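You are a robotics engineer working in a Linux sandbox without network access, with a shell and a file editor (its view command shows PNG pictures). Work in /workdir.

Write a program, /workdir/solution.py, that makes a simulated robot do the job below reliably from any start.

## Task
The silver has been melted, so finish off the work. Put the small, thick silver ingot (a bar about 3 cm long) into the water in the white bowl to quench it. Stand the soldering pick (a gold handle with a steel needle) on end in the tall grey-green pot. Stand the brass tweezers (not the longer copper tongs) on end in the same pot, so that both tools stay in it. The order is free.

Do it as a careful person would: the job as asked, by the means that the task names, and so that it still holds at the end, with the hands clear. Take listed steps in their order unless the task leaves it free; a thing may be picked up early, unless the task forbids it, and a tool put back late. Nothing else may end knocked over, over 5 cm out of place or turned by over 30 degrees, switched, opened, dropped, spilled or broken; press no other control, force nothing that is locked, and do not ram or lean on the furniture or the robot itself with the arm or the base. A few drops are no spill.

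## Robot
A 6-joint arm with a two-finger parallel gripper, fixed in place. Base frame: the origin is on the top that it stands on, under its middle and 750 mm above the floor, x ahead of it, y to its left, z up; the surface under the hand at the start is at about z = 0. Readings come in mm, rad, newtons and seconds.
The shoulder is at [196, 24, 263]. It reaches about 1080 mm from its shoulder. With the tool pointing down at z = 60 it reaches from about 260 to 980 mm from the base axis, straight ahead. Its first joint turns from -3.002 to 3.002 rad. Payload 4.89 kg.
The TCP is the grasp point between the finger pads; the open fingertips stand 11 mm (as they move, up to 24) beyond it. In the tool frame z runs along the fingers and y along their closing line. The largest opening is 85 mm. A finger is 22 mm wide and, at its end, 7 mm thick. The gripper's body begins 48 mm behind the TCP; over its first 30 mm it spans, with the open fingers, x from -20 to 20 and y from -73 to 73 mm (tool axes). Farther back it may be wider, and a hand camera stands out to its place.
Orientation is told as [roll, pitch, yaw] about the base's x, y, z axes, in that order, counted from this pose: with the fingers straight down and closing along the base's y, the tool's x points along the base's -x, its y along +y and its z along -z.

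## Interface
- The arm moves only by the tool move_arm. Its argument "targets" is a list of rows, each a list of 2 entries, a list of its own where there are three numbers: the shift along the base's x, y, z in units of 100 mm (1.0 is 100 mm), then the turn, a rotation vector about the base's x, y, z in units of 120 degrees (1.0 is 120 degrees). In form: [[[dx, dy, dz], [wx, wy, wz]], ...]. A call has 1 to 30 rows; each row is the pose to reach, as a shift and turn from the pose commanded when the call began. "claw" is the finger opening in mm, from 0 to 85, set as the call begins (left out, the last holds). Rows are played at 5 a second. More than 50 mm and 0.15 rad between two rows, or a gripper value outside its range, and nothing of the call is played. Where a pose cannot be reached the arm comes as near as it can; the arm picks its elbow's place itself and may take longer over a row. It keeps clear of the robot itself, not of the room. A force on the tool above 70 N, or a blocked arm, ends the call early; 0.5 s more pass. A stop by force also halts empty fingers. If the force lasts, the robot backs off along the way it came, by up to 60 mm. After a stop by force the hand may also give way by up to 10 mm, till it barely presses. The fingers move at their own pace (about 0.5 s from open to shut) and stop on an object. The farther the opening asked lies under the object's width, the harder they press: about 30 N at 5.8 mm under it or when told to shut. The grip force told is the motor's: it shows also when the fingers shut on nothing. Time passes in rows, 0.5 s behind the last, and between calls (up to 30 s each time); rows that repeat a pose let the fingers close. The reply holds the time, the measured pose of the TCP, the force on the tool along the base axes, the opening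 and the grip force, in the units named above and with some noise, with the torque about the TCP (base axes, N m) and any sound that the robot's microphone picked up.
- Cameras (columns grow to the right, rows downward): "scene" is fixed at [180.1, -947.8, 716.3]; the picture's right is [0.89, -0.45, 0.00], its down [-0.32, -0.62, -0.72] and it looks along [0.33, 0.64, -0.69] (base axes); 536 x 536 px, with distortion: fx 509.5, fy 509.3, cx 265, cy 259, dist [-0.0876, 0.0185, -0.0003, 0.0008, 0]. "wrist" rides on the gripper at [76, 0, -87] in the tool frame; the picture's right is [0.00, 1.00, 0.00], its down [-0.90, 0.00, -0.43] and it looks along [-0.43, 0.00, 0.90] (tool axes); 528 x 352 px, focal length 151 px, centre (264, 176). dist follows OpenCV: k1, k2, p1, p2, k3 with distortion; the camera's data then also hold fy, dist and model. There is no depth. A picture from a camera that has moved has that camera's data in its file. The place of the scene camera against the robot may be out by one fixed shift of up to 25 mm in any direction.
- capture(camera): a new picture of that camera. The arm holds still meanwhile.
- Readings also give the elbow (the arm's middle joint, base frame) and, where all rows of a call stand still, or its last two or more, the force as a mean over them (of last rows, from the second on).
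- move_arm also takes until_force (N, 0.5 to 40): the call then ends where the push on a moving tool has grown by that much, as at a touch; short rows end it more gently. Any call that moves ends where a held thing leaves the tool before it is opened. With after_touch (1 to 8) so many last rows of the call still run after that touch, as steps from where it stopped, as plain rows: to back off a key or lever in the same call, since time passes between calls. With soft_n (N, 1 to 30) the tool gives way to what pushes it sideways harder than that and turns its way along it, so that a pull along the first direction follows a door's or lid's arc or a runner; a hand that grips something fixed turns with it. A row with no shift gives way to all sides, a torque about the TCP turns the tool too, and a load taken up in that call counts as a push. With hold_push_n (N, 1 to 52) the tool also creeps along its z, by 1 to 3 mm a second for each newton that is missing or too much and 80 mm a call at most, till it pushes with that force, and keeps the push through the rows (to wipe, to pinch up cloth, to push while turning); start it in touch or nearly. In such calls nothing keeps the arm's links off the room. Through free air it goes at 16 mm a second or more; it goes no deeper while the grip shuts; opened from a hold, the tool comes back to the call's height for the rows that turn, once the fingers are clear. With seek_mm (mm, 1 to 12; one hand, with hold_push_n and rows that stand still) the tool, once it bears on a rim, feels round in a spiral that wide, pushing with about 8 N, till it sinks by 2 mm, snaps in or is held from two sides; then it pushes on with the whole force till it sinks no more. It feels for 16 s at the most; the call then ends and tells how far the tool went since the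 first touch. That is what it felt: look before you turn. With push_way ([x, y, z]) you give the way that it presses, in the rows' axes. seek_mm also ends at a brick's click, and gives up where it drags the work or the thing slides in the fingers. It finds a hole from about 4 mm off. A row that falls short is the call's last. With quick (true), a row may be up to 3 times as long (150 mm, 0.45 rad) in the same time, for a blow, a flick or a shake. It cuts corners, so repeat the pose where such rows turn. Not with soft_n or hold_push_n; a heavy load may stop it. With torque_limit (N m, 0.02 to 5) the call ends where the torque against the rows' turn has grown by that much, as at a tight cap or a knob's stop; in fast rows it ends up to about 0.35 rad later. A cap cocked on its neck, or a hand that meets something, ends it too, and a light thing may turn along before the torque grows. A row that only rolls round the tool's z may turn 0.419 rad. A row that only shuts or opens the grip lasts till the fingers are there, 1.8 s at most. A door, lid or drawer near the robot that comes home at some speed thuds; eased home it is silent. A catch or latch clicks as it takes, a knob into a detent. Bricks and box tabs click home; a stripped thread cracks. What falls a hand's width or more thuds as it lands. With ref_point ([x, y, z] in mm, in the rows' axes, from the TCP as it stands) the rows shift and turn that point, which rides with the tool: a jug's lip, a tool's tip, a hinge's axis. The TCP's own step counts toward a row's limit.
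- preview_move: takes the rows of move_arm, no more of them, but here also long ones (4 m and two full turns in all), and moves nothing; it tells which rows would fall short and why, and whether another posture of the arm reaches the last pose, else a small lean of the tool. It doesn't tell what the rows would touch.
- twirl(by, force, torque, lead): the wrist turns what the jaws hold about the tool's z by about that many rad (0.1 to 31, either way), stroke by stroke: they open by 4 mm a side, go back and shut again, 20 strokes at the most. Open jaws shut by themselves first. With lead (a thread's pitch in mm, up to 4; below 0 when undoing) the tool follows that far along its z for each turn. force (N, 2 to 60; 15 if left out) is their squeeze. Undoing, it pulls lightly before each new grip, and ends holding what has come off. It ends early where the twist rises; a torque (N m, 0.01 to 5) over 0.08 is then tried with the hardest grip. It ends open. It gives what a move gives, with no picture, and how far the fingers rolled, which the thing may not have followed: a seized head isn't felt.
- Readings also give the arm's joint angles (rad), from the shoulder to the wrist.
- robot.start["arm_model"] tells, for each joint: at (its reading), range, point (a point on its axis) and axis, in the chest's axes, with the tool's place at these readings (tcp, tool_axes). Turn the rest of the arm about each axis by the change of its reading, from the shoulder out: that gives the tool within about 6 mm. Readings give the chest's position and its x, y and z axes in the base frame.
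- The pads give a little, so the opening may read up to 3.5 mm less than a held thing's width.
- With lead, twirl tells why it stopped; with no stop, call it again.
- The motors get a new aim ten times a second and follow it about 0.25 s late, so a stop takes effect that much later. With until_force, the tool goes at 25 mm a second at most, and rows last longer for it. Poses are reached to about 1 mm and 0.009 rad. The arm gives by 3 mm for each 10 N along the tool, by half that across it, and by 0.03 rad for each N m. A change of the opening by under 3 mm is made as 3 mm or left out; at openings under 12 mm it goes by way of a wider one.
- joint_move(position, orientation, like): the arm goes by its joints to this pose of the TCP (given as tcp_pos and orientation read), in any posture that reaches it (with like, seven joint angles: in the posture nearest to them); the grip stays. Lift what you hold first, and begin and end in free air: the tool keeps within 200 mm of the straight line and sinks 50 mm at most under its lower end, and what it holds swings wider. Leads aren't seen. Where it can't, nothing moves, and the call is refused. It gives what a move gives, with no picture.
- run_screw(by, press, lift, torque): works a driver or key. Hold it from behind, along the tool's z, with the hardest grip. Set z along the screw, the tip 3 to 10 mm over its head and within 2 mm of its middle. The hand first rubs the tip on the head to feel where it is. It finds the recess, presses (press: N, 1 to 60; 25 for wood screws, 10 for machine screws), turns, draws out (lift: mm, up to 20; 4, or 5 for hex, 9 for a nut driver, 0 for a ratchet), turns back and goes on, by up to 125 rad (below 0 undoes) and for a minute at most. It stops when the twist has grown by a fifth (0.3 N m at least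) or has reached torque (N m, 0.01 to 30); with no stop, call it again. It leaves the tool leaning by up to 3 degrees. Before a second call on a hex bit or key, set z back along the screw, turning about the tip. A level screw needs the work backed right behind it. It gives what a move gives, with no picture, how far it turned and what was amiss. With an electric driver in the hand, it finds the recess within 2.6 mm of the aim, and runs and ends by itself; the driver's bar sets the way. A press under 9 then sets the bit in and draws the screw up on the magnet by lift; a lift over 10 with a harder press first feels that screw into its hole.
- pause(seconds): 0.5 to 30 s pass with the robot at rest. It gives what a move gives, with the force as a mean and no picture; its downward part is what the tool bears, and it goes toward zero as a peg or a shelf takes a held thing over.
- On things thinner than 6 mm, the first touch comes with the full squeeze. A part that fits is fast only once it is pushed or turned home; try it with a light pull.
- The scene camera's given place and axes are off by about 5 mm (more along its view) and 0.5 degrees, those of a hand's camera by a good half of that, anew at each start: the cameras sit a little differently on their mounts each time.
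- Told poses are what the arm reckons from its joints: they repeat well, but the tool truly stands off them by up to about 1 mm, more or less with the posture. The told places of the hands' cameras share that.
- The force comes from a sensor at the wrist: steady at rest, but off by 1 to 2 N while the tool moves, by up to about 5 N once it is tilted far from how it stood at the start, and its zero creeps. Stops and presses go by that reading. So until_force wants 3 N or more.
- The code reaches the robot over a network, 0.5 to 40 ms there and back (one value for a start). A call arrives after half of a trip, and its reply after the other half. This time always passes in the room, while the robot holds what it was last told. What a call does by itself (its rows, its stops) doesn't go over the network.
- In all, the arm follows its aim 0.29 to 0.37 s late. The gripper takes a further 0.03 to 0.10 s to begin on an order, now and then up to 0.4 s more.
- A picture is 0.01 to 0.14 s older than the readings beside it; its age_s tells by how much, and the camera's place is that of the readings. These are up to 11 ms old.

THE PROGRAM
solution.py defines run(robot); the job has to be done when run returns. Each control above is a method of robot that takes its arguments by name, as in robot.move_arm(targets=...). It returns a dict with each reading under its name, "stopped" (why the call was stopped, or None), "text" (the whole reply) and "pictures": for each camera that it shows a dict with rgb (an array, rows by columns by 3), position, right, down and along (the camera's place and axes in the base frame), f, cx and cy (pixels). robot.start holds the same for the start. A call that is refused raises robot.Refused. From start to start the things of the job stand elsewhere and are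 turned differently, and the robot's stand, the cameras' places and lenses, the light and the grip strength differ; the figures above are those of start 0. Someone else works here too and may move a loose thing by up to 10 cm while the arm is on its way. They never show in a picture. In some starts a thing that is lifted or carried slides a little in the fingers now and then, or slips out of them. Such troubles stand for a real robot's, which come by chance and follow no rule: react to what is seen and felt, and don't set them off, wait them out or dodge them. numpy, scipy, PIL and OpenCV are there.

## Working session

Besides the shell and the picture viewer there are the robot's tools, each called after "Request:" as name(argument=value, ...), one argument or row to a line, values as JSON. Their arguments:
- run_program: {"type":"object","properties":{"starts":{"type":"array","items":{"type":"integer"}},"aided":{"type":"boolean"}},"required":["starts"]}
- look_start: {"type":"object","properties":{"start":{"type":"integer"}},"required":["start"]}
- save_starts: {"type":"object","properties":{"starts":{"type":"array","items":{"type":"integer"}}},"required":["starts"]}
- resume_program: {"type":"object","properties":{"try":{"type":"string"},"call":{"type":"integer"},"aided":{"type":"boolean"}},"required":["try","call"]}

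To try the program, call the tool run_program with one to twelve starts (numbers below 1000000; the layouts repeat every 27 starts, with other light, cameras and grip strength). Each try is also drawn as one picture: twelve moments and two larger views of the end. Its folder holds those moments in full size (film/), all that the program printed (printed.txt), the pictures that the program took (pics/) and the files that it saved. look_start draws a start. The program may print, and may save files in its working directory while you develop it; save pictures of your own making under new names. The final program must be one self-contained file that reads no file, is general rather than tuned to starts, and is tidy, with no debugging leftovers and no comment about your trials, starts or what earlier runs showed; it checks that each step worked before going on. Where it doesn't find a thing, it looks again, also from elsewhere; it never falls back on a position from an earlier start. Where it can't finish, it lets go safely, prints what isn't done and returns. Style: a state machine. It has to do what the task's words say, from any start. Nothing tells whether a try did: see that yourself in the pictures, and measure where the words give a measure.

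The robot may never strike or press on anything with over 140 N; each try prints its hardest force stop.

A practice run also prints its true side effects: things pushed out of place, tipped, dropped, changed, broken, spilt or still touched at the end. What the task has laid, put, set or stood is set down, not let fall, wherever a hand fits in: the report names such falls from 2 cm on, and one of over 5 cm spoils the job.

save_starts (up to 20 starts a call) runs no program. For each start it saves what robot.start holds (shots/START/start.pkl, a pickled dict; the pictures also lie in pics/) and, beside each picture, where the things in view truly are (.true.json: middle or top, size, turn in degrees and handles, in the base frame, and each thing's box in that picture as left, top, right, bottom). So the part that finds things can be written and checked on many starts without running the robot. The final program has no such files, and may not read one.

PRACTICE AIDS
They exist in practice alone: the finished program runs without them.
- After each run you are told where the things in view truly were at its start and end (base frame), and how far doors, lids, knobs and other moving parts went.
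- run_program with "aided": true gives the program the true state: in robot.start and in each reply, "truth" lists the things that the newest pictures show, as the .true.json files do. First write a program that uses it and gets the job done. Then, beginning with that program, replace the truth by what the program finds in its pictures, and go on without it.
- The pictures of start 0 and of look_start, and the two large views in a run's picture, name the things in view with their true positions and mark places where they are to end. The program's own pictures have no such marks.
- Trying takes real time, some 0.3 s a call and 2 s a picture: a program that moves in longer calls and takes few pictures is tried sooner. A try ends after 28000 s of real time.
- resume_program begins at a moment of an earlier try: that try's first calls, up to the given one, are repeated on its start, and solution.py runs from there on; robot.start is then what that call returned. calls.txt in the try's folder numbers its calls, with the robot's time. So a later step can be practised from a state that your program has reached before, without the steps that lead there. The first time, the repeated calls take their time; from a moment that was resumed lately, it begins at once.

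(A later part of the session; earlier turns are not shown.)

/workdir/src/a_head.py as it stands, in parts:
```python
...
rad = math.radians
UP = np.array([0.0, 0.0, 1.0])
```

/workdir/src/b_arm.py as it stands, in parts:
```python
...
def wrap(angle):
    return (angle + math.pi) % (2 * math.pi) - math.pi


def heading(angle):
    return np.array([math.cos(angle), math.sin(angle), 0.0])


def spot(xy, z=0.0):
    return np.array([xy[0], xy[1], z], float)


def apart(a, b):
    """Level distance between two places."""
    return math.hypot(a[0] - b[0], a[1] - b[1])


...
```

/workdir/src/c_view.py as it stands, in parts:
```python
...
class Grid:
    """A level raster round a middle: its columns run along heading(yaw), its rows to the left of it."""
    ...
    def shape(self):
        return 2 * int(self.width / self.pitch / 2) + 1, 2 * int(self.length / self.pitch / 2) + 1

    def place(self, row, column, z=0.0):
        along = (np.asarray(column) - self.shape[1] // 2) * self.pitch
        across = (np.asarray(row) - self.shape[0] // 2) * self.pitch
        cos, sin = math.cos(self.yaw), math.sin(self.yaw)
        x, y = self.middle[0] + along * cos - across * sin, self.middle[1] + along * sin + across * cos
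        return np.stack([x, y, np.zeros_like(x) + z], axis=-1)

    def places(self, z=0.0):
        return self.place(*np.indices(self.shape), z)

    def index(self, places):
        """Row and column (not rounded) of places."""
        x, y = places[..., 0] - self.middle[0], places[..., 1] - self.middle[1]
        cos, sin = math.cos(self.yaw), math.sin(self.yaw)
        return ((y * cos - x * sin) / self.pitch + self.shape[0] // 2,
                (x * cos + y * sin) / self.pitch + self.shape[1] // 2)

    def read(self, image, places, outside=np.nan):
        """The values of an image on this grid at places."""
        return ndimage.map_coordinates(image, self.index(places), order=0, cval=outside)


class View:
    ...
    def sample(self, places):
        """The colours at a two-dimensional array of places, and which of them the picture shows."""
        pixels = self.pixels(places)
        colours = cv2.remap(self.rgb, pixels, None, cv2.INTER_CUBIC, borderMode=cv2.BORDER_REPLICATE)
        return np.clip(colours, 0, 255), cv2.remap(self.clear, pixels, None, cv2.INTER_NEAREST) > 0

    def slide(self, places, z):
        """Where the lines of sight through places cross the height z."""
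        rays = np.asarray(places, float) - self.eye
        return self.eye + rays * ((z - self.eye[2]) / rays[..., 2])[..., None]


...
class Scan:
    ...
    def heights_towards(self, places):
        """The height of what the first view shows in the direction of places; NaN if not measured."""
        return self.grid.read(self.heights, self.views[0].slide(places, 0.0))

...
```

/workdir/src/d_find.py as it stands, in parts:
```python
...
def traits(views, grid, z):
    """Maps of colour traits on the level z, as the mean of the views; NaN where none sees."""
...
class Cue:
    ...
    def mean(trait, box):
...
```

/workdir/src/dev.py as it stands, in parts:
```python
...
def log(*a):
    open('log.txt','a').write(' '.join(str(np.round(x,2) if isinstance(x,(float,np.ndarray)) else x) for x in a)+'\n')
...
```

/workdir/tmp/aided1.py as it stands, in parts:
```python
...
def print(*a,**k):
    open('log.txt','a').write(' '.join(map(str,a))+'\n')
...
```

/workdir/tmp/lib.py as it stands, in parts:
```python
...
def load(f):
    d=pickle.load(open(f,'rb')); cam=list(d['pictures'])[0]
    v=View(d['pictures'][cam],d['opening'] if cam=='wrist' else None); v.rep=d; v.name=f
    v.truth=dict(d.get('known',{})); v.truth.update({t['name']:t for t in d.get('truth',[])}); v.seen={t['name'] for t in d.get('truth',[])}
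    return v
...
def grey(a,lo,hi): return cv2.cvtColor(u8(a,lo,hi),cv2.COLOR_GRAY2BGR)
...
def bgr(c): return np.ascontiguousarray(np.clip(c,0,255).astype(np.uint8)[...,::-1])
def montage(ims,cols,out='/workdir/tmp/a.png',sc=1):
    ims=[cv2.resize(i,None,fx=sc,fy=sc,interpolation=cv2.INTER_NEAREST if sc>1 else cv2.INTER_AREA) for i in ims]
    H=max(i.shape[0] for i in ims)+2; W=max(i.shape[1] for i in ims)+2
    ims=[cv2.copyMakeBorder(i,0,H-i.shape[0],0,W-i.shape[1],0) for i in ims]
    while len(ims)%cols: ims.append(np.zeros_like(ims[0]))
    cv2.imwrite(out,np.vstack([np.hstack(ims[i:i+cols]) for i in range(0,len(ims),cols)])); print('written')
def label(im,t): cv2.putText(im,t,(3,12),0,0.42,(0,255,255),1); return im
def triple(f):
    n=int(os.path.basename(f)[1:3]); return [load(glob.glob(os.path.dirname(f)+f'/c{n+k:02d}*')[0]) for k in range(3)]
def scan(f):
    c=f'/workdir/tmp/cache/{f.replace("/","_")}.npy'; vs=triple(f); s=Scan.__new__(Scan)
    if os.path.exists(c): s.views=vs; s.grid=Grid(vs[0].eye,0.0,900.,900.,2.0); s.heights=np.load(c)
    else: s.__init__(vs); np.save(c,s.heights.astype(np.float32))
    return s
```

View /workdir/tmp/a.png

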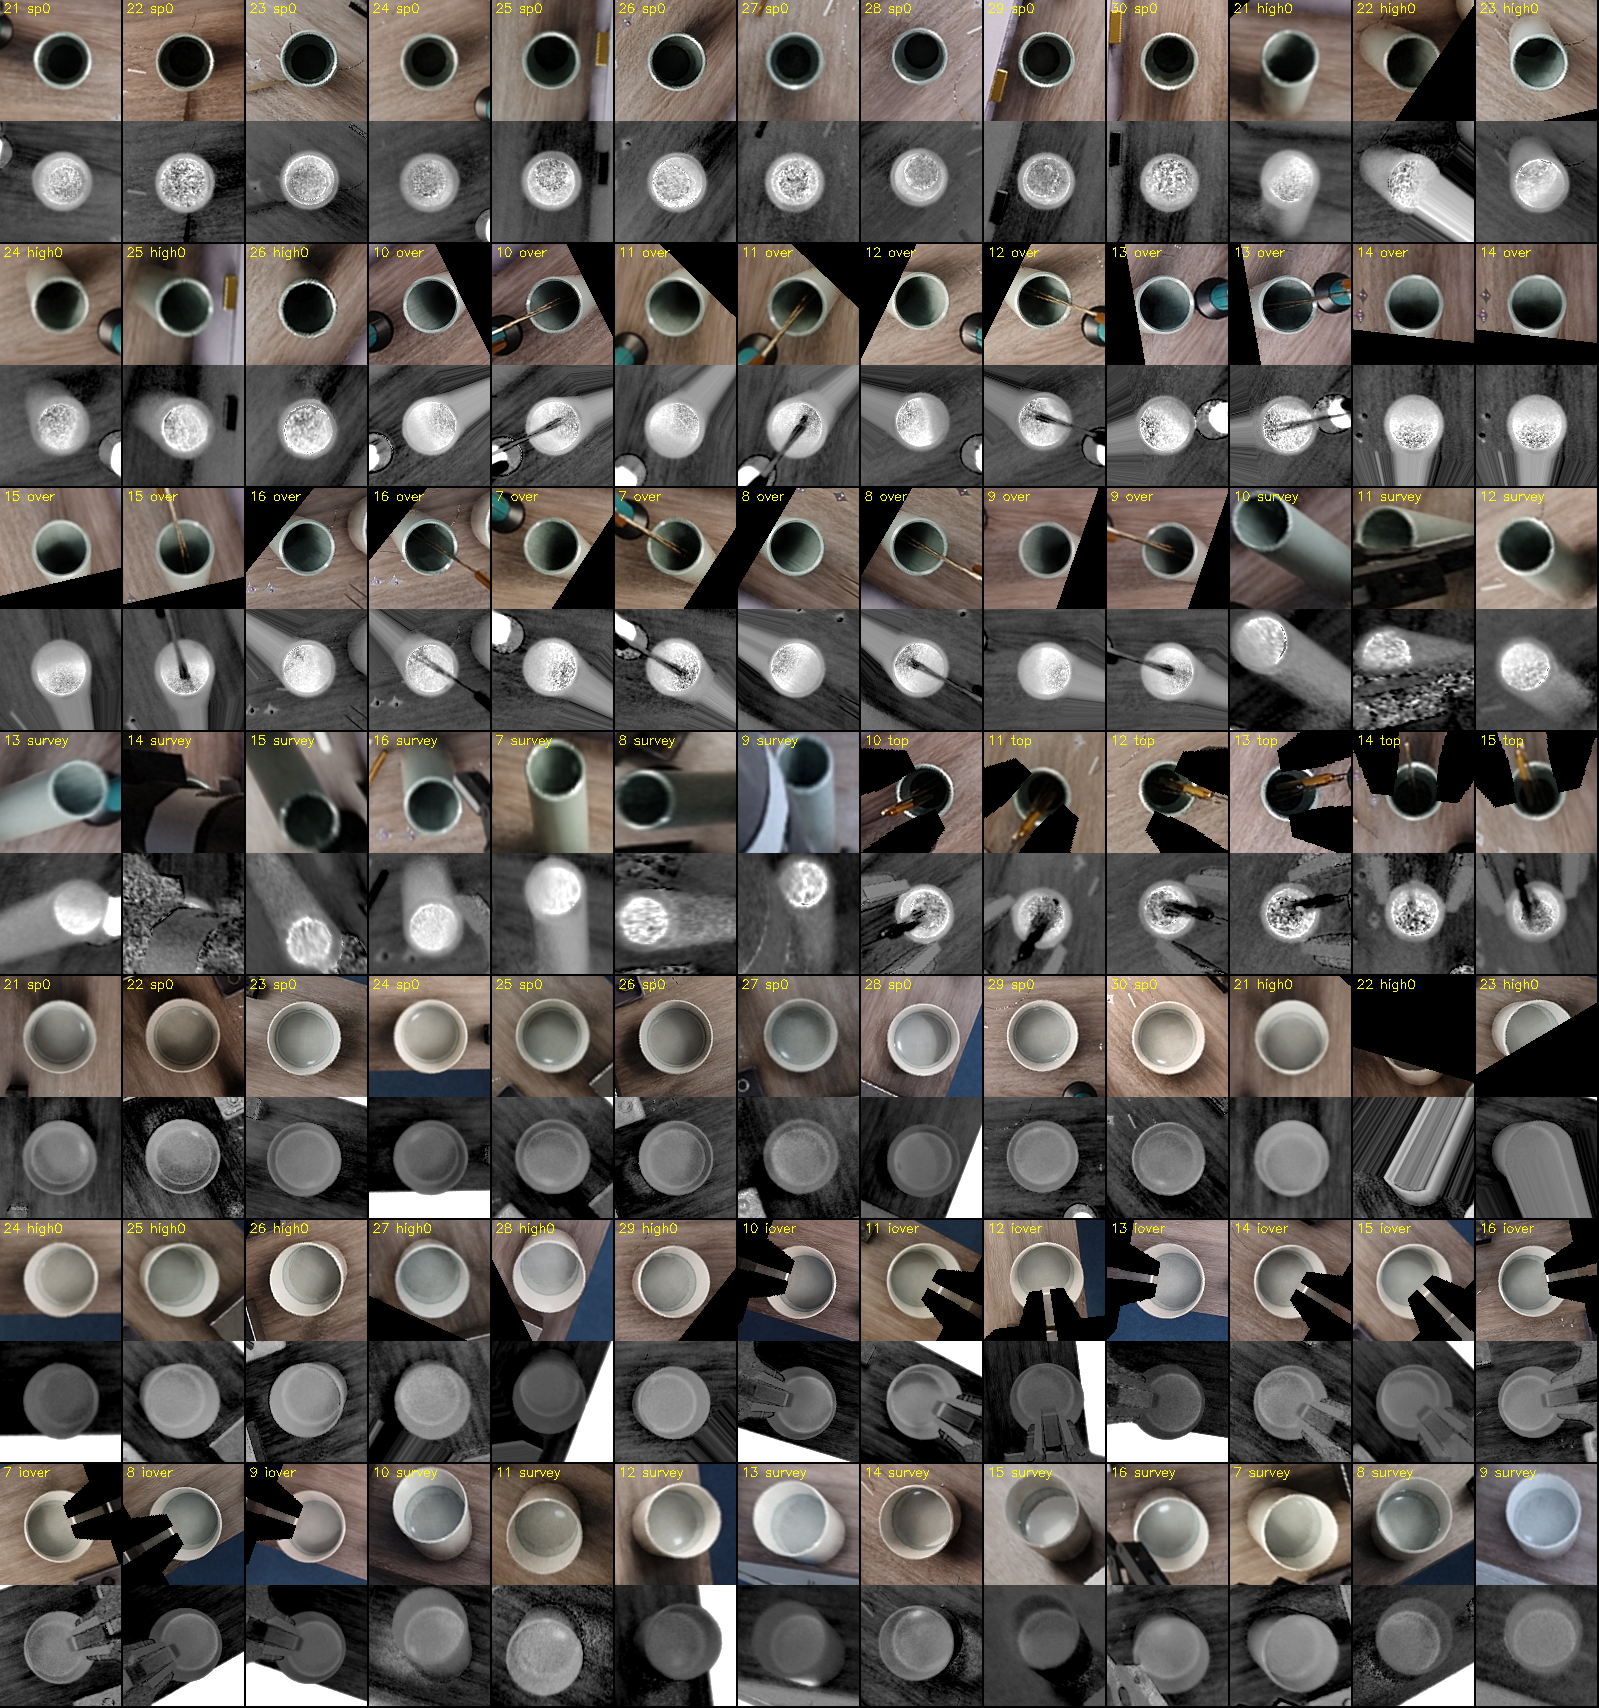

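```bash
cd /workdir; cat > tmp/t6.py <<'EOF'
exec(open('/workdir/tmp/lib.py').read())
ims=[]
name=sys.argv[1]
for f in sys.argv[2:]:
    vs=triple(f) if f.endswith('0.pkl') else [load(f)]; v=vs[0]
    if name not in v.seen: continue
    t=v.truth[name]
    g=Grid(np.array(t['centre']),rad(t['yaw']),190,36,0.85); c,m=v.sample(g.places(5)); M=traits(vs,g,5)
    n=lambda a:np.nan_to_num(a-np.nanmedian(a))
    ims.append(label(np.vstack([bgr(c*m[...,None]*140/np.median(c)),grey(n(M['gold']),-.15,.45),grey(n(M['streaks']),-.05,.3)]),f.split('/')[1][9:]+' '+f.split('/')[2][:3]+f" z{t['centre'][2]:.0f} t{t['tilt']}"))
montage(ims,7)
EOF
python tmp/t6.py 'brass tweezers' runs/008*/*st0* $(for r in runs/008*; do ls $r/*pre_tw* | tail -n +2; done) $(for r in runs/008*; do ls $r/*high0* | sed -n '1p;3p'; done)
```

```text
written
```

View /workdir/tmp/a.png

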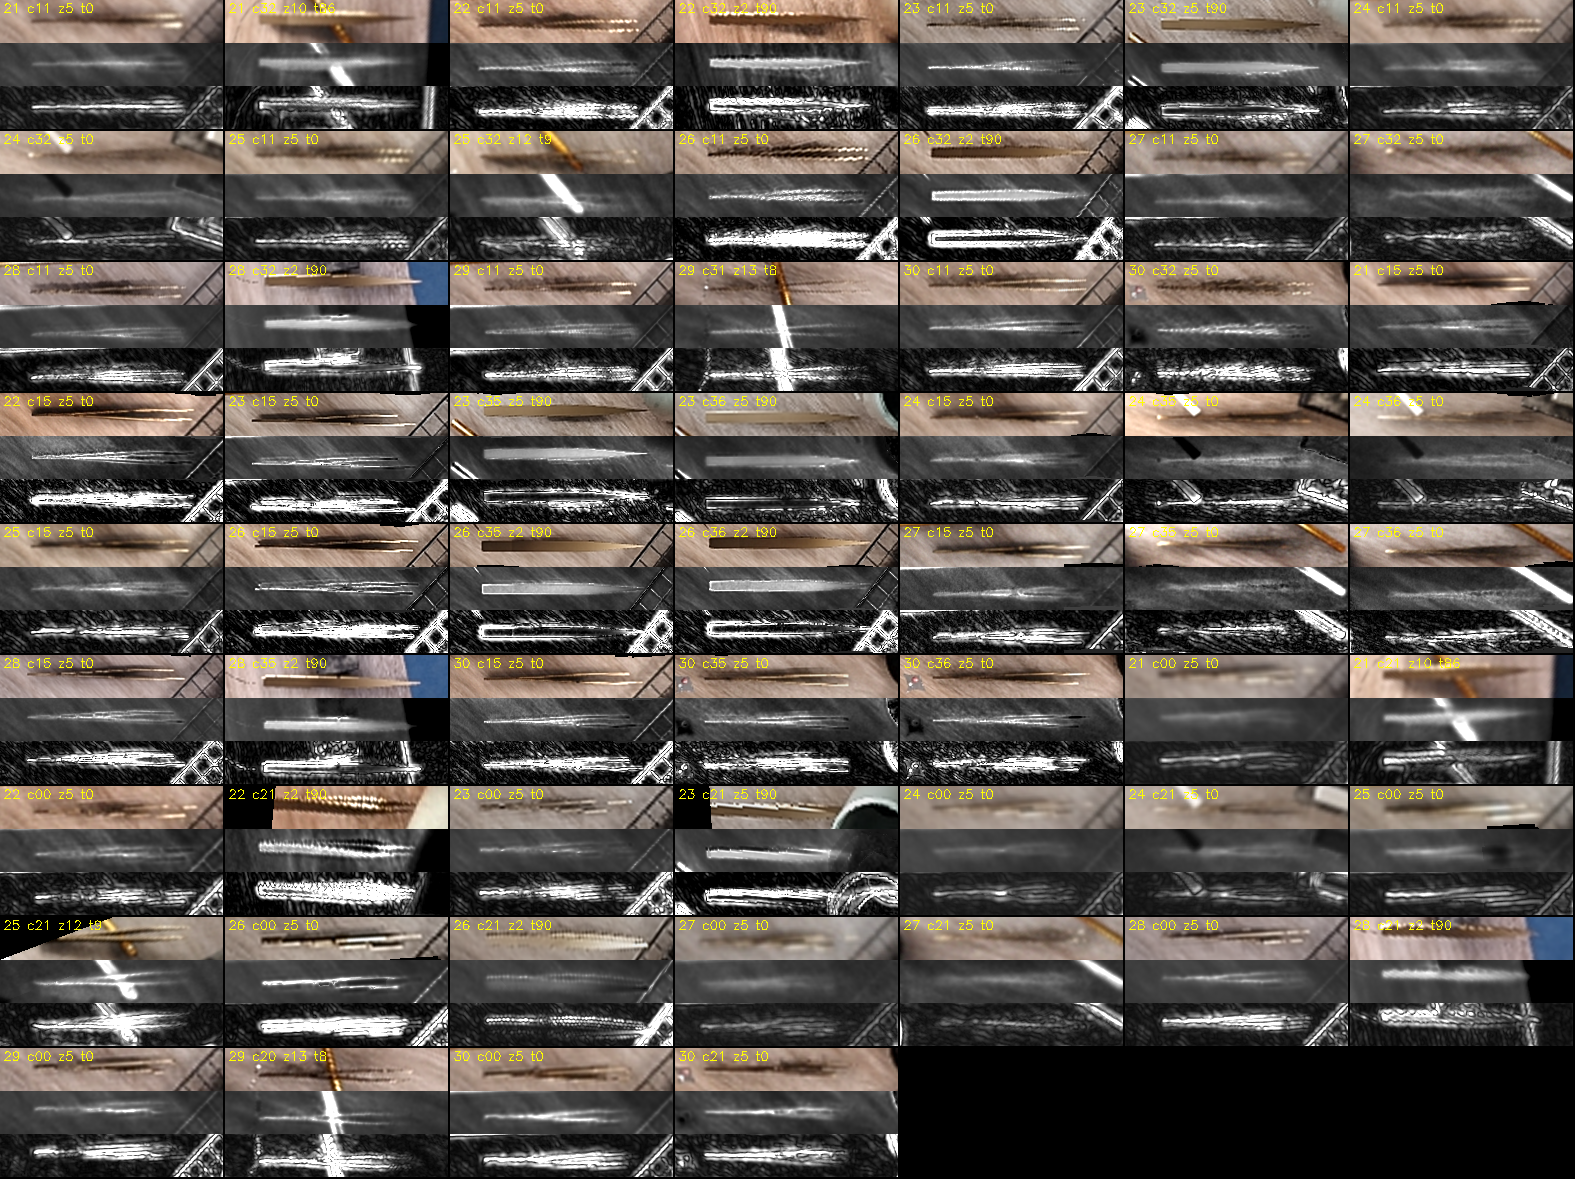

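```bash
cd /workdir; cat > tmp/t7.py <<'EOF'
exec(open('/workdir/tmp/lib.py').read())
def strip(vs,c,yaw):
    g=Grid(c,yaw,190,40,0.5); M=traits(vs,g,5); out=[]
    for k in ('gold','light','green','streaks'):
        a=M[k]; 
        with np.errstate(all='ignore'):
            import warnings; warnings.simplefilter('ignore')
            bg=np.nanmedian(a[np.r_[8:20,61:73]],axis=0); bg=ndimage.median_filter(np.where(np.isfinite(bg),bg,np.nanmedian(bg)),41)
        out.append(np.nan_to_num(a-bg))
    return np.array(out)
groups={}
for name,pats in (('brass tweezers',['runs/00[78]*/*st0*','runs/00[78]*/*pre_tw*','runs/00[56]*/c14*_pre.pkl']),('soldering pick',['runs/00[78]*/*sk0*','runs/00[78]*/*pre_pi*'])):
  for i,pat in enumerate(pats):
    for f in sorted(glob.glob(pat)):
        vs=triple(f) if f.endswith('0.pkl') else [load(f)]; v=vs[0]
        if name not in v.seen: continue
        t=v.truth[name]
        if t['centre'][2]>6: continue
        groups.setdefault((name,min(i,1),t['tilt']>45 and 'tw' in name),[]).append(strip(vs,np.array(t['centre']),rad(t['yaw'])))
ims=[]
for k,S in groups.items():
    S=np.array(S); cl=lambda s:np.clip(s[0],-.1,.3)
    m=S.mean(0)
    for it in range(3):
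        A=[];sh=[]
        for s in S:
            r=cv2.matchTemplate(cl(s).astype(np.float32),cl(m)[14:-14,16:-16].astype(np.float32),cv2.TM_CCORR); y,x=np.unravel_index(r.argmax(),r.shape); sh.append((14-y,16-x))
        sh=np.array(sh)-np.round(np.mean(sh,0)).astype(int)
        m=np.median([np.roll(s,tuple(d),(1,2)) for s,d in zip(S,sh)],0)
    print(k,len(S)); 
    for ch,n in enumerate(('gold','light','green','streaks')):
        if n in('gold','light') and k[1]==1:
            print(n); print((100*cv2.blur(m[ch].astype(np.float32),(20,3))[26:55:4,40:350:20]).round().astype(int))
    ims.append(label(np.vstack([grey(m[0],-.1,.35 if 'tw' in k[0] else .9),grey(m[1],-.6,.6),grey(m[2],-.15,.15),grey(m[3],-.05,.3)]),str(k)))
montage(ims,4)
EOF
python tmp/t7.py
```

```text
('brass tweezers', 0, False) 17
('brass tweezers', 0, True) 6
('brass tweezers', 1, False) 47
gold
[[-1  1  1  5  7  1  3  6  5  2  2  2  3  1 -1  0]
 [-1  3  3  6  8  3  4  8  8  5  6  6  4  3  0  1]
 [-1  4  5  6  7  4  6 16 23 20 17 13  8  4  1  1]
 [-1  4  7  6 10 15 18 22 16 13 11  9  4  3  2  0]
 [-1  8 15 17 19 17 17 21 24 19 14  9  6  6  3 -1]
 [ 0  6 11 11 15 18 21 29 27 19 11  8  5  7  4 -1]
 [ 0  0  1  0  3  4  3  7 11 12 12 10  6  4  3 -1]
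 [ 1  0  1  0  1  2 -2  0  5  7  5  4  1  2  3 -1]]
light
[[   5  -14  -18  -28  -36  -19  -25  -42  -43  -38  -33  -24  -16   -4
     6   -1]
 [   4  -22  -32  -43  -53  -45  -59  -83  -89  -71  -65  -44  -24  -13
     0   -5]
 [   2  -31  -63  -76  -89  -91 -107 -130 -129  -94  -63  -38  -21   -4
    -2   -7]
 [   4  -40  -88  -94 -109 -115 -108  -90  -55  -40  -29  -21    4   10
    -4   -7]
 [   6  -55  -95  -93  -91  -71  -66  -90 -118 -124 -106  -71  -38  -29
   -15  -10]
 [   7  -32  -51  -45  -47  -55  -77 -115 -132 -126 -102  -74  -36  -32
   -20  -11]
 [   6    3   -5   -3   -7  -13   -9  -22  -35  -35  -44  -34  -19    3
    -2  -10]
 [   2    3   -3    0   -4   -7    2   -1  -13  -18   -7    0   15    8
    -6  -15]]
('brass tweezers', 1, True) 8
gold
[[-1  0  1  4  4  4  7  9  8  5  5  3  2  1  0  0]
 [-1  0  3  6  8  8 13 17 17 14 11  6  3  1  1  0]
 [-2  8 24 28 27 26 24 24 27 24 23 18 10  4  1  0]
 [-2  9 23 27 28 28 28 30 32 32 27 22 17 13 10  1]
 [-1  9 23 27 29 28 28 29 31 31 27 22 18 13  7  0]
 [-1  8 21 25 27 27 27 27 29 28 25 19 12  8  5  0]
 [ 0  0  5  8  9 15 15 17 19 18 13  7  3  2  3  1]
 [ 0 -1  0  0 -1  0  0  1  3  4  2  1  1  1  3  1]]
light
[[  6  -2  -7 -17 -20 -24 -46 -66 -64 -38 -25 -18 -10  -1  -2  -1]
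 [  3   4  -6 -24 -29 -30 -57 -80 -67 -51 -39 -23 -14  -3  -5  -4]
 [  4 -32 -83 -78 -72 -58 -54 -53 -57 -49 -39 -38 -28 -11  -5 -10]
 [  4 -39 -85 -80 -67 -55 -56 -52 -53 -48 -33 -22  -9  -4 -12 -15]
 [  1 -38 -81 -74 -60 -50 -50 -49 -52 -45 -29 -20  -6  17  14  -7]
 [  3 -34 -75 -71 -61 -50 -52 -45 -48 -41 -34 -23  -9 -11 -16  -7]
 [  1  -9 -32 -42 -37 -45 -42 -47 -48 -38 -25 -12  -8  -6 -12  -8]
 [  2   1   0   0   0  -2   1   3  -6 -10  -7  -2  -2  -4  -9 -10]]
('soldering pick', 0, False) 8
('soldering pick', 1, False) 46
gold
[[ 2  0  4  5  5  4  2  3  4  1  1  2  1  2  1  0]
 [ 6  6  8  9 11 11  7 11 15 11  9  7  2  2  1  0]
 [44 45 50 51 52 52 49 63 78 77 73 46  5  2  1  0]
 [77 80 83 86 87 83 81 95 94 85 81 49  6  0 -2 -2]
 [78 78 72 67 61 51 51 61 63 56 47 15  0 -3 -2 -3]
 [56 51 47 51 54 56 54 57 55 51 41 21  3  0  1 -1]
 [ 6  4  2  4  6  7  5  6 11 12  9  3  2  1  2  0]
 [ 1  0 -2 -1  1  1  0 -1  1  2  1 -1  0  0  1  0]]
light
[[-17 -18 -30 -30 -32 -29 -19 -22 -28 -16 -14 -11  -4  -7  -8  -4]
 [-25 -26 -34 -36 -42 -44 -32 -37 -44 -32 -24 -18  -8 -10  -9  -5]
 [-56 -63 -71 -73 -73 -70 -69 -74 -76 -73 -72 -56 -16 -11 -11  -6]
 [-70 -71 -80 -85 -85 -75 -79 -60 -35 -29 -29 -27 -28 -22 -16 -10]
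 [-69 -69 -60 -50 -36 -14 -11  -4  10  16  18  31   4  -4  -5  -1]
 [-74 -66 -64 -66 -64 -63 -60 -45 -23 -23 -19 -18  -9  -2  -7  -2]
 [-15  -3   2  -4 -10 -11 -11  -7 -13 -15  -8  -2  -6   0  -5  -3]
 [ -9   0   4   1  -5  -6  -4   0  -7 -10  -5   1  -2   2  -1  -1]]
written
```

View /workdir/tmp/a.png

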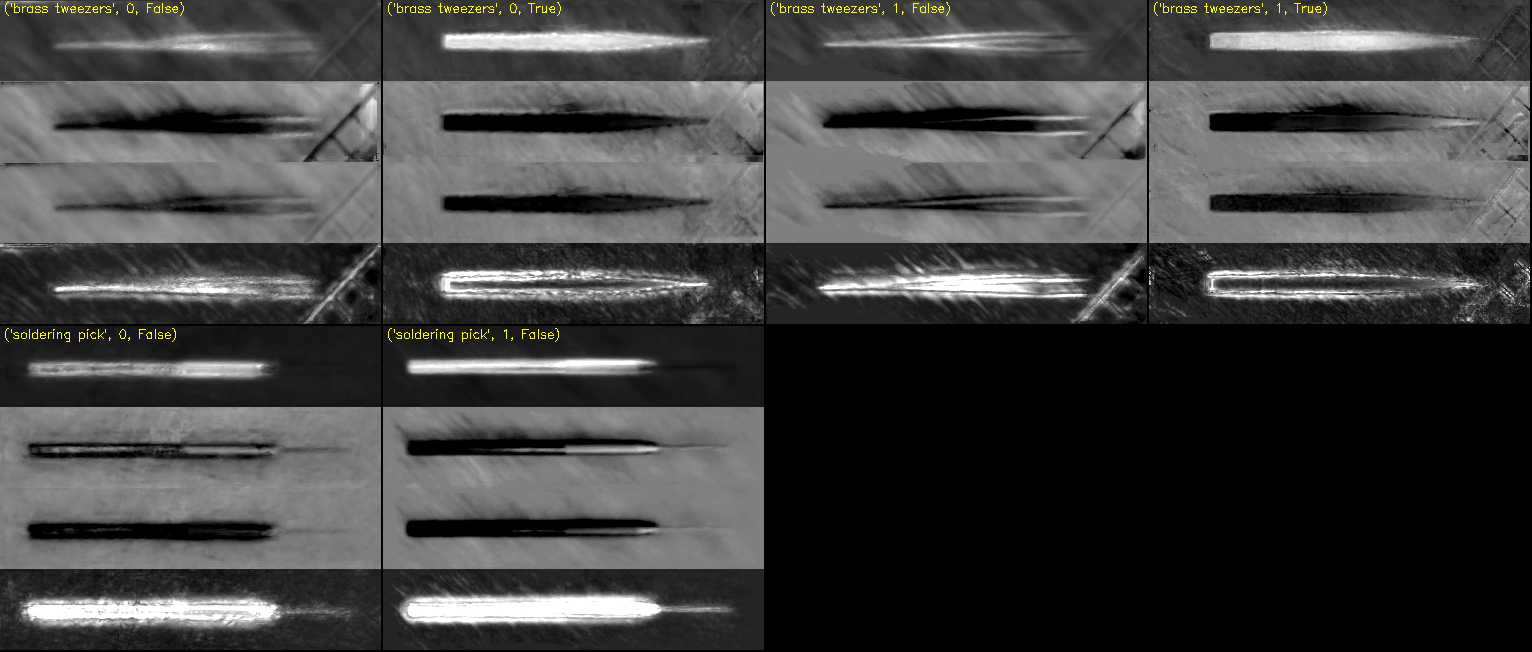

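```bash
cd /workdir; cat > src/d_find.py <<'EOF'


# ---------------------------------------------------------------- finding things

@dataclass(frozen=True)
class Sighting:
    """A thing's middle, at the height at which it was matched, and how well it matched (0 to 1)."""
    place: np.ndarray
    yaw: float
    score: float
    look: "Look" = None


def traits(views, grid, z):
    """Maps of colour traits on the level z, as the mean of the views; NaN where none of them sees."""
    places, total, count = grid.places(z), 0.0, 0.0
    for view in views:
        colours, seen = view.sample(places)
        red, green, blue = np.moveaxis(np.log(colours + 10.0), -1, 0)
        light, gold = (red + green + blue) / 3, (red + green) / 2 - blue
        streaks = sum(weight * np.abs(trait - cv2.GaussianBlur(trait, None, 2.5 / grid.pitch))
                      for trait, weight in ((light, 1.0), (gold, 1.5)))
        total = total + np.array([light, gold, green - red, streaks]) * seen
        count = count + seen.astype(np.float32)
    light, gold, green, streaks = np.where(count > 0, total / np.maximum(count, 1), np.nan)
    return {"light": light, "gold": gold, "green": green, "streaks": np.sqrt(streaks),
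            "silver": 0.3 * light - 0.8 * gold + 0.5 * green}


def standing_out(trait, grid):
    """A trait less its median over the surroundings; 0 where it isn't seen."""
    seen = np.isfinite(trait)
    if not seen.any():
        return np.zeros(trait.shape, np.float32)
    filled = trait[tuple(ndimage.distance_transform_edt(~seen, return_distances=False, return_indices=True))]
    filled = filled - np.median(filled)
    levels = np.clip(np.round(128 + 100 * filled), 0, 255).astype(np.uint8)
    background = (cv2.medianBlur(levels, 2 * int(20 / grid.pitch) + 1) - 128.0) / 100
    return ((filled - background) * seen).astype(np.float32)


def peaks(scores, grid, count):
    """Rows and columns of the highest local maxima."""
    rows, columns = np.nonzero((scores == ndimage.maximum_filter(scores, int(40 / grid.pitch) + 1)) & (scores > 0.1))
    return [(rows[i], columns[i]) for i in np.argsort(-scores[rows, columns])[:count]]


@dataclass(frozen=True)
class Look:
    """How a bar shows from above when it lies in a certain way.

    Each stroke is a trait, its weight, and stations (along, inner, outer, strength): between the
    inner and the outer distance from the bar's axis the trait stands out by that strength."""
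    strokes: tuple
    margin: float = 12.0

    def scores(self, maps, grid):
        """How well the bar fits with its middle at each cell, pointing along the columns."""
        total = 0.0
        for trait, weight, stations in self.strokes:
            along, inner, outer, strength = np.array(stations, float).T
            window = Grid(np.zeros(3), 0.0, 2 * (np.abs(along).max() + self.margin), 25.0, grid.pitch)
            u, v = window.places()[..., 0], np.abs(window.places()[..., 1])
            inside = np.minimum(np.interp(u, along, outer) - v, v - np.interp(u, along, inner))
            pattern = np.interp(u, along, strength, 0, 0) * np.clip(0.5 + inside / grid.pitch, 0, 1)
            pattern = cv2.GaussianBlur(pattern.astype(np.float32), None, 1.2 / grid.pitch)
            pattern -= pattern.mean()
            limit = 1.6 * np.abs(strength).max()
            image, size = np.clip(maps[trait], -limit, limit), pattern.shape[::-1]
            match = cv2.filter2D(image, -1, pattern / pattern.size)
            energy = cv2.blur(image * image, size) - cv2.blur(image, size) ** 2
            gain = np.clip(match / pattern.var(), 0.6, 1.5)
            total = total + weight * 2 * gain * match / (energy + gain * gain * pattern.var())
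        return total / sum(weight for _, weight, _ in self.strokes)


def best_fits(views, grid, z, looks, turns, keep=None):
    """For each cell: the best score of the looks when turned against the grid, its turn and its look."""
    names = {stroke[0] for look in looks for stroke in look.strokes}
    maps = {name: standing_out(trait, grid) * (1.0 if keep is None else keep)
            for name, trait in traits(views, grid, z).items() if name in names}
    size, middle = grid.shape[::-1], (grid.shape[1] // 2, grid.shape[0] // 2)
    best = np.zeros((3,) + grid.shape)
    for turn in turns:
        warp = cv2.getRotationMatrix2D(middle, math.degrees(turn), 1.0)
        turned = {name: cv2.warpAffine(image, warp, size) for name, image in maps.items()}
        for number, look in enumerate(looks):
            scores = cv2.warpAffine(look.scores(turned, grid), warp, size,
                                    flags=cv2.INTER_LINEAR | cv2.WARP_INVERSE_MAP)
            better = scores > best[0]
            best[0][better], best[1][better], best[2][better] = scores[better], turn, number
    return best


@dataclass(frozen=True)
class Bar:
    """A thing to be picked up. Its yaw points to the pick's needle or the tweezers' tips."""
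    name: str
    length: float
    levels: tuple
    looks: tuple
    least_score: float

    @property
    def step(self):
        return 10.0 / self.length

    def outline(self, sighting):
        return sighting.place + np.outer(np.linspace(-0.35, 0.25, 9) * self.length, heading(sighting.yaw))

    def candidates(self, views, middle, radius, z, scan=None):
        grid = Grid(middle, 0.0, 2 * radius + self.length + 30, 2 * radius + self.length + 30, 2.0)
        keep = None if scan is None else ~(np.abs(scan.heights_towards(grid.places(z)) - z) > 30)
        scores, turns, _ = best_fits(views, grid, z, self.looks, np.arange(0, 2 * math.pi, self.step), keep)
        scores *= np.linalg.norm(grid.places()[..., :2] - middle[:2], axis=-1) <= radius
        return [Sighting(grid.place(*cell, z), turns[cell], scores[cell]) for cell in peaks(scores, grid, 4)]

    def refine(self, views, rough):
        """The best fit near a rough sighting, with the bar either way round."""
        slack = 0.3 * self.length
        grid = Grid(rough.place, rough.yaw, self.length + 2 * slack + 40, 70.0, 0.7)
        turns = np.linspace(-1.0, 1.0, 11) * self.step
        scores, turns, looks = best_fits(views, grid, rough.place[2], self.looks, np.r_[turns, turns + math.pi])
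        rows, columns = np.abs(np.indices(grid.shape) - np.array(grid.shape)[:, None, None] // 2) * grid.pitch
        cell = np.unravel_index(np.argmax(scores * (rows <= 10) * (columns <= slack)), grid.shape)
        return Sighting(grid.place(*cell, rough.place[2]), wrap(rough.yaw + turns[cell]), scores[cell],
                        self.looks[int(looks[cell])])


ON_EDGE = Look((("gold", 1.0, ((-67, -1, 1.5, 0.13), (-25, -1, 2.5, 0.17), (0, 1, 4.5, 0.23),
                               (25, 2, 6, 0.13), (67, 3.5, 6, 0.05))),
                ("streaks", 0.7, ((-67, -1, 2.5, 0.25), (0, -1, 6, 0.28), (67, 2, 7, 0.18)))))
LYING_FLAT = Look((("gold", 1.0, ((-67, -1, 4.5, 0.26), (5, -1, 6, 0.28), (35, -1, 4, 0.2), (67, -1, 1, 0.1))),
                   ("streaks", 0.7, ((-67, 1, 7, 0.22), (5, 2, 8, 0.2), (35, 0, 6, 0.15), (67, -1, 2.5, 0.15)))))
HANDLE_AND_NEEDLE = Look((("gold", 1.0, ((-83, -1, 4, 0.6), (35, -1, 4, 0.7), (43, -1, 2, 0.0), (83, -1, 1, 0.0))),
                          ("streaks", 0.7, ((-83, -1, 7, 0.35), (40, -1, 7, 0.35), (44, -1, 2.5, 0.2),
                                            (83, -1, 2.5, 0.15)))))
BRIGHT_BLOCK = Look((("silver", 1.0, ((-15, -1, 7, 0.3), (15, -1, 7, 0.3))),), margin=6.0)

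INGOT = Bar("silver ingot", 30.0, (22.0, 70.0), (BRIGHT_BLOCK,), 0.7)
TWEEZERS = Bar("brass tweezers", 134.0, (5.0, 35.0, 75.0), (ON_EDGE, LYING_FLAT), 0.5)
PICK = Bar("soldering pick", 166.0, (4.0, 35.0, 75.0), (HANDLE_AND_NEEDLE,), 0.6)
EOF
cat > tmp/ev.py <<'EOF'
exec(open('/workdir/tmp/lib.py').read())
from multiprocessing import Pool
cv2.setNumThreads(1)
M={'i':INGOT,'p':PICK,'t':TWEEZERS}[sys.argv[1]]; R=float(sys.argv[2])
def one(f):
    sc=scan(f) if f.endswith('0.pkl') and 'ipre' not in f else None
    vs=sc.views if sc else [load(f)]; v=vs[0]
    if M.name not in v.seen: return
    T=v.truth[M.name]; c=np.array(T['centre']); z=c[2]+6 if M is INGOT else M.levels[0]
    if c[2]>(30 if M is INGOT else 14) or (R>200 and apart(c,v.eye)>R-20): return
    t0=time.time()
    if R==0: C=[Sighting(spot(c,z)+[2,2,0],rad(T['yaw'])+.02,0)]
    else: C=M.candidates(vs,spot(v.eye) if R>200 else c,R,M.levels[0],sc)
    C=[M.refine(vs,s if M is not INGOT or sc is None else replace(s,place=v.slide(s.place,np.nan_to_num(np.nanmedian(sc.heights_towards(M.outline(s))),nan=22)))) for s in C]
    dt=time.time()-t0
    d=heading(rad(T['yaw'])); n=np.cross(UP,d); hit=None; false=[]
    for s in sorted(C,key=lambda s:-s.score):
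        e=s.place-c; da=math.degrees(wrap(s.yaw-rad(T['yaw']))); da2=(da+90)%180-90
        rival=max([0]+[o.refine(vs,s).score for o in (PICK,TWEEZERS) if M is not INGOT and o is not M and s.score>0.4])
        if abs(e@n)<12 and abs(e@d)<(10 if M is INGOT else 60) and abs(da2)<20:
            hit=hit or (s.score,e@d,e@n,da if M is not INGOT else da2,rival if M is not INGOT else s.place[2]-z,M is TWEEZERS and (s.look is LYING_FLAT)!=(T['tilt']>45))
        elif s.score>rival: false.append(s)
    fs=f'{false[0].score:.2f}@{false[0].place[0]:.0f},{false[0].place[1]:.0f},{false[0].place[2]:.0f}' if false else '-'
    return f,hit,false[0].score if false else 0,fs,dt,T
with Pool(2) as p: res=[r for r in p.map(one,sys.argv[3:]) if r]
H=np.array([r[1] for r in res if r[1]]); F=np.array([r[2] for r in res])
for f,hit,fsc,fs,dt,T in res:
    if not hit or hit[0]<max(fsc+0.08,M.least_score) or abs(hit[1])>9 or abs(hit[2])>7 or abs(hit[3])>4 or hit[5] or (M is not INGOT and hit[4]>hit[0]-.05) or os.environ.get('ALL'): print(f[5:-4].replace('_wrist',''),hit and ' '.join(f'{x:.2f}' for x in hit),fs,T['centre'][2],T['tilt'])
print(len(res),'n; hits',len(H),'score pct',np.percentile(H[:,0],[0,10,50,100]).round(2),'false pct',np.percentile(F,[50,90,100]).round(2),'med',np.median(H[:,1:5],0).round(1),'mad',np.median(abs(H[:,1:5]-np.median(H[:,1:5],0)),0).round(1),'t',np.mean([r[4] for r in res]).round(2))
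EOF
export OMP_NUM_THREADS=1 OPENBLAS_NUM_THREADS=1
echo TW; python tmp/ev.py t 0 runs/00[56]*/c14*_pre.pkl runs/00[78]*/*pre_tw* runs/00[78]*/*st0*; echo PICK; python tmp/ev.py p 0 runs/00[78]*/*pre_pi* runs/00[78]*/*s[tk]0*;  echo ING; python tmp/ev.py i 0 runs/006*/*_ipre.pkl runs/00[78]*/*ipre[01]*
```

```text
TW
007_start17/c34_pre_tweezers 0.47 21.07 1.09 -1.42 0.36 0.00 - 5.0 90
007_start20/c32_pre_tweezers 0.70 1.41 1.40 0.29 0.68 0.00 - 5.0 90
008_start24/c35_pre_tweezers 0.55 17.35 2.16 -0.56 0.49 0.00 - 5.0 0
008_start26/c14_pre_tweezers 0.64 -2.96 2.71 -0.56 0.59 0.00 - 5.0 0
008_start26/c15_pre_tweezers 0.59 -0.81 -0.04 -0.56 0.58 0.00 - 5.0 0
008_start27/c35_pre_tweezers 0.54 -14.67 -0.65 2.00 0.45 0.00 - 5.0 0
008_start27/c36_pre_tweezers 0.54 -13.40 5.68 0.29 0.48 0.00 - 5.0 0
007_start20/c29_st0 0.71 0.73 0.69 0.29 0.71 0.00 - 5.0 90
008_start21/c32_st0 0.56 -3.48 -0.97 -1.42 0.60 0.00 - 10.0 86
008_start22/c32_st0 0.80 0.76 -1.01 -0.56 0.75 0.00 - 2.0 90
008_start25/c32_st0 0.47 0.58 4.85 0.29 0.47 0.00 - 12.0 9
008_start27/c32_st0 0.60 -9.77 -0.55 2.00 0.47 0.00 - 5.0 0
008_start29/c31_st0 0.45 -3.33 3.65 -0.56 0.34 0.00 - 13.0 8
81 n; hits 81 score pct [0.45 0.59 0.73 0.83] false pct [0. 0. 0.] med [-0.1  1.3 -0.6  0.6] mad [2.1 1.3 0.  0. ] t 0.47
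PICK
007_start17/c14_pre_pick 0.79 -49.62 -2.42 179.07 0.73 0.00 - 4.0 0
008_start21/c16_pre_pick 0.84 -45.42 -2.34 179.07 0.76 0.00 - 4.0 0
008_start22/c35_pre_pick 0.78 -40.55 0.46 179.07 0.62 0.00 - 4.0 0
008_start22/c36_pre_pick 0.77 -43.39 2.50 -179.54 0.64 0.00 - 4.0 0
008_start23/c16_pre_pick 0.83 -44.83 3.28 178.38 0.76 0.00 - 4.0 0
008_start24/c17_pre_pick 0.86 -42.66 -0.18 179.07 0.82 0.00 - 4.0 0
008_start25/c35_pre_pick 0.74 -37.65 -0.48 179.77 0.63 0.00 - 4.0 63
008_start25/c36_pre_pick 0.74 2.21 1.71 -0.23 0.70 0.00 - 4.0 63
008_start29/c35_pre_pick 0.81 -38.51 1.13 179.77 0.71 0.00 - 4.0 45
008_start30/c16_pre_pick 0.79 -40.56 -0.14 179.07 0.70 0.00 - 4.0 0
007_start17/c31_st0 0.87 -9.29 3.35 -0.93 0.73 0.00 - 4.0 47
007_start18/c31_st0 0.60 -43.31 0.96 -179.54 0.58 0.00 - 4.0 1
007_start20/c29_st0 0.77 -46.20 1.02 -179.54 0.66 0.00 - 4.0 0
008_start22/c24_sk0 0.71 -41.25 0.45 -179.54 0.55 0.00 - 4.0 0
008_start24/c24_sk0 0.69 -41.32 -2.22 -178.16 0.61 0.00 - 9.0 4
008_start24/c32_st0 0.75 -32.25 -0.64 177.69 0.65 0.00 - 9.0 4
008_start26/c32_st0 0.86 -45.13 2.46 -179.54 0.74 0.00 - 4.0 23
008_start28/c32_st0 0.78 12.74 -5.50 0.46 0.82 0.00 - 5.0 23
008_start30/c24_sk0 0.70 -44.11 0.17 -178.16 0.55 0.00 - 12.0 6
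008_start30/c32_st0 0.68 -4.80 -4.65 -2.31 0.74 0.00 - 12.0 6
82 n; hits 82 score pct [0.6  0.74 0.84 0.9 ] false pct [0. 0. 0.] med [-2.1  0.1 -0.2  0.7] mad [2.6 1.6 0.7 0. ] t 0.25
ING
008_start22/c30_ipre0 0.69 4.64 -2.02 8.79 0.00 0.00 - 8.0 88
008_start22/c31_ipre1 0.67 4.62 -1.32 8.79 0.00 0.00 - 8.0 88
008_start23/c31_ipre1 0.64 -4.19 2.04 -2.67 0.00 0.00 - 6.0 0
008_start28/c30_ipre0 0.62 -5.74 6.55 -17.95 0.00 0.00 - 15.0 90
008_start28/c31_ipre1 None 0.54@341,-564,21 15.0 90
60 n; hits 59 score pct [0.62 0.73 0.86 0.92] false pct [0.   0.   0.54] med [-0.7 -0.6  1.1  0. ] mad [2.1 1.1 0.  0. ] t 0.05
```

```bash
cd /workdir; python - <<'EOF'
s=open('src/d_find.py').read()
old=s[s.index("@dataclass(frozen=True)\nclass Look:"):s.index("def best_fits")]
new='''@dataclass(frozen=True)
class Stroke:
    """A trait's pattern on a bar, as stations (along, inner, outer, strength): between the inner
    and the outer distance from the bar's axis, the trait stands out by that strength."""
    trait: str
    weight: float
    margin: float
    stations: tuple

    def scores(self, maps, grid):
        """How well the pattern fits, for a bar along the columns with its middle at each cell."""
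        along, inner, outer, strength = np.array(self.stations, float).T
        offset = round(along[[0, -1]].mean() / grid.pitch)
        window = Grid(spot((offset * grid.pitch, 0)), 0.0, np.ptp(along) + 2 * self.margin, 25.0, grid.pitch)
        u, v = window.places()[..., 0], np.abs(window.places()[..., 1])
        inside = np.minimum(np.interp(u, along, outer) - v, v - np.interp(u, along, inner))
        pattern = np.interp(u, along, strength, 0, 0) * np.clip(0.5 + inside / grid.pitch, 0, 1)
        pattern = cv2.GaussianBlur(pattern.astype(np.float32), None, 1.2 / grid.pitch)
        pattern -= pattern.mean()
        limit, size = 1.6 * np.abs(strength).max(), pattern.shape[::-1]
        image = np.roll(np.clip(maps[self.trait], -limit, limit), -offset, axis=1)
        match = cv2.filter2D(image, -1, pattern / pattern.size)
        energy = cv2.blur(image * image, size) - cv2.blur(image, size) ** 2
        gain = np.clip(match / pattern.var(), 0.6, 1.5)
        return 2 * gain * match / (energy + gain * gain * pattern.var())


'''
s=s.replace(old,new).replace('look: "Look" = None','look: tuple = None').replace("{stroke[0] for look in looks for stroke in look.strokes}","{stroke.trait for look in looks for stroke in look}")
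s=s.replace('''            scores = cv2.warpAffine(look.scores(turned, grid), warp, size,
                                    flags=cv2.INTER_LINEAR | cv2.WARP_INVERSE_MAP)
''','''            scores = sum(stroke.weight * stroke.scores(turned, grid) for stroke in look)
            scores = cv2.warpAffine(scores, warp, size, flags=cv2.INTER_LINEAR | cv2.WARP_INVERSE_MAP)
''')
old=s[s.index("ON_EDGE = "):s.index("INGOT = ")]
new='''ON_EDGE = (Stroke("gold", 0.6, 12, ((-67, -1, 1.5, 0.13), (-25, -1, 2.5, 0.17), (0, 1, 4.5, 0.23),
                                    (25, 2, 6, 0.13), (67, 3.5, 6, 0.05))),
           Stroke("streaks", 0.4, 12, ((-67, -1, 2.5, 0.25), (0, -1, 6, 0.28), (67, 2, 7, 0.18))))
LYING_FLAT = (Stroke("gold", 0.6, 12, ((-67, -1, 4.5, 0.26), (5, -1, 6, 0.28), (35, -1, 4, 0.2), (67, -1, 1, 0.1))),
              Stroke("streaks", 0.4, 12, ((-67, 1, 7, 0.22), (5, 2, 8, 0.2), (35, 0, 6, 0.15), (67, -1, 2.5, 0.15))))
HANDLE_AND_NEEDLE = (Stroke("gold", 0.85, 15, ((-83, -1, 4, 0.6), (35, -1, 4, 0.7), (42, -1, 3, 0.2))),
                     Stroke("streaks", 0.1, 0, ((49, -1, 2, 0.12), (81, -1, 2, 0.12))),
                     Stroke("light", 0.05, 0, ((-83, -1, 4, -0.6), (-10, -1, 4, -0.4), (0, -1, 4, 0.0),
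                                               (42, -1, 4, 0.1))))
BRIGHT_BLOCK = (Stroke("silver", 1.0, 6, ((-15, -1, 7, 0.3), (15, -1, 7, 0.3))),)

'''
s=s.replace(old,new)
s=s.replace('''    def candidates(self, views, middle, radius, z, scan=None):''','''    def goldness(self, views, sighting):
        grid = Grid(sighting.place - 20 * heading(sighting.yaw), sighting.yaw, 85.0, 44.0, 1.0)
        across = np.nanmedian(traits(views, grid, sighting.place[2])["gold"], axis=1)
        return np.nanmean(across[19:26]) - np.nanmedian(across)

    def candidates(self, views, middle, radius, z, scan=None):''')
open('src/d_find.py','w').write(s)
s=open('tmp/ev.py').read()
s=s.replace("rival=max([0]+[o.refine(vs,s).score for o in (PICK,TWEEZERS) if M is not INGOT and o is not M and s.score>0.4])","rival=M.goldness(vs,s)")
s=s.replace("elif s.score>rival:","elif M is INGOT or (rival>0.4)==(M is PICK):").replace("(M is not INGOT and hit[4]>hit[0]-.05)","(M is TWEEZERS and hit[4]>0.3) or (M is PICK and hit[4]<0.45)")
s=s.replace("cv2.setNumThreads(1)","cv2.setNumThreads(1); import warnings; warnings.simplefilter('ignore')")
open('tmp/ev.py','w').write(s)
EOF
export OMP_NUM_THREADS=1 OPENBLAS_NUM_THREADS=1
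echo TW; python tmp/ev.py t 0 runs/00[56]*/c14*_pre.pkl runs/00[78]*/*pre_tw* runs/00[78]*/*st0*; echo PICK; python tmp/ev.py p 0 runs/00[78]*/*pre_pi* runs/00[78]*/*s[tk]0* $(for r in runs/00[56]*; do ls $r/*_pre.pkl | tail -1; done)
```

```text
TW
007_start17/c34_pre_tweezers 0.48 21.07 1.09 -1.42 0.23 0.00 - 5.0 90
008_start24/c35_pre_tweezers 0.55 17.35 2.16 -0.56 0.15 0.00 - 5.0 0
008_start27/c35_pre_tweezers 0.54 -14.67 -0.65 2.00 0.12 0.00 - 5.0 0
008_start27/c36_pre_tweezers 0.54 -13.40 5.68 0.29 0.13 0.00 - 5.0 0
008_start28/c35_pre_tweezers 0.73 4.70 5.30 0.29 0.34 0.00 - 2.0 90
007_start17/c31_st0 0.70 -1.39 4.15 -0.56 0.34 0.00 - 5.0 90
008_start22/c32_st0 0.80 0.76 -1.01 -0.56 0.33 0.00 - 2.0 90
008_start25/c32_st0 0.47 0.58 4.85 0.29 0.16 0.00 - 12.0 9
008_start26/c32_st0 0.83 -2.45 -0.06 -0.56 0.33 0.00 - 2.0 90
008_start27/c32_st0 0.60 -9.77 -0.55 2.00 0.10 0.00 - 5.0 0
008_start28/c32_st0 0.75 6.26 -2.37 0.29 0.31 0.00 - 2.0 90
008_start29/c31_st0 0.45 -3.33 3.65 -0.56 0.12 0.00 - 13.0 8
81 n; hits 81 score pct [0.45 0.59 0.73 0.83] false pct [0. 0. 0.] med [-0.1  1.3 -0.6  0.1] mad [2.1 1.3 0.  0. ] t 0.39
PICK
008_start28/c36_pre_pick 0.68 -3.37 -5.12 -0.23 0.32 0.00 - 5.0 23
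007_start18/c31_st0 0.54 -44.01 0.94 -178.85 0.70 0.00 - 4.0 1
007_start20/c09_st0 0.85 0.03 0.67 -0.23 0.41 0.00 - 4.0 0
007_start20/c29_st0 0.77 -4.20 1.16 1.15 0.40 0.00 - 4.0 0
008_start21/c11_st0 0.81 -4.81 -2.22 -0.23 0.43 0.00 - 4.0 0
008_start21/c24_sk0 0.76 -0.97 0.66 -0.23 0.40 0.00 - 4.0 157
008_start21/c32_st0 0.78 -0.95 -0.04 -0.23 0.43 0.00 - 4.0 157
008_start22/c24_sk0 0.60 1.44 1.30 0.46 0.41 0.00 - 4.0 0
008_start24/c24_sk0 0.65 3.47 -1.32 3.22 0.29 0.00 - 9.0 4
008_start24/c32_st0 0.76 11.90 -2.55 -2.31 0.57 0.00 - 9.0 4
008_start28/c11_st0 0.80 -2.15 4.83 -0.23 0.42 0.00 - 4.0 0
008_start28/c24_sk0 0.72 -2.84 3.29 -0.23 0.22 0.00 - 5.0 23
008_start30/c24_sk0 0.59 0.69 1.06 1.84 0.38 0.00 - 12.0 6
008_start30/c32_st0 0.51 -4.09 -5.33 -2.31 0.83 0.00 - 12.0 6
98 n; hits 98 score pct [0.51 0.69 0.8  0.89] false pct [0. 0. 0.] med [-1.3 -0.1 -0.2  0.7] mad [2.  1.4 0.  0.1] t 0.33
```

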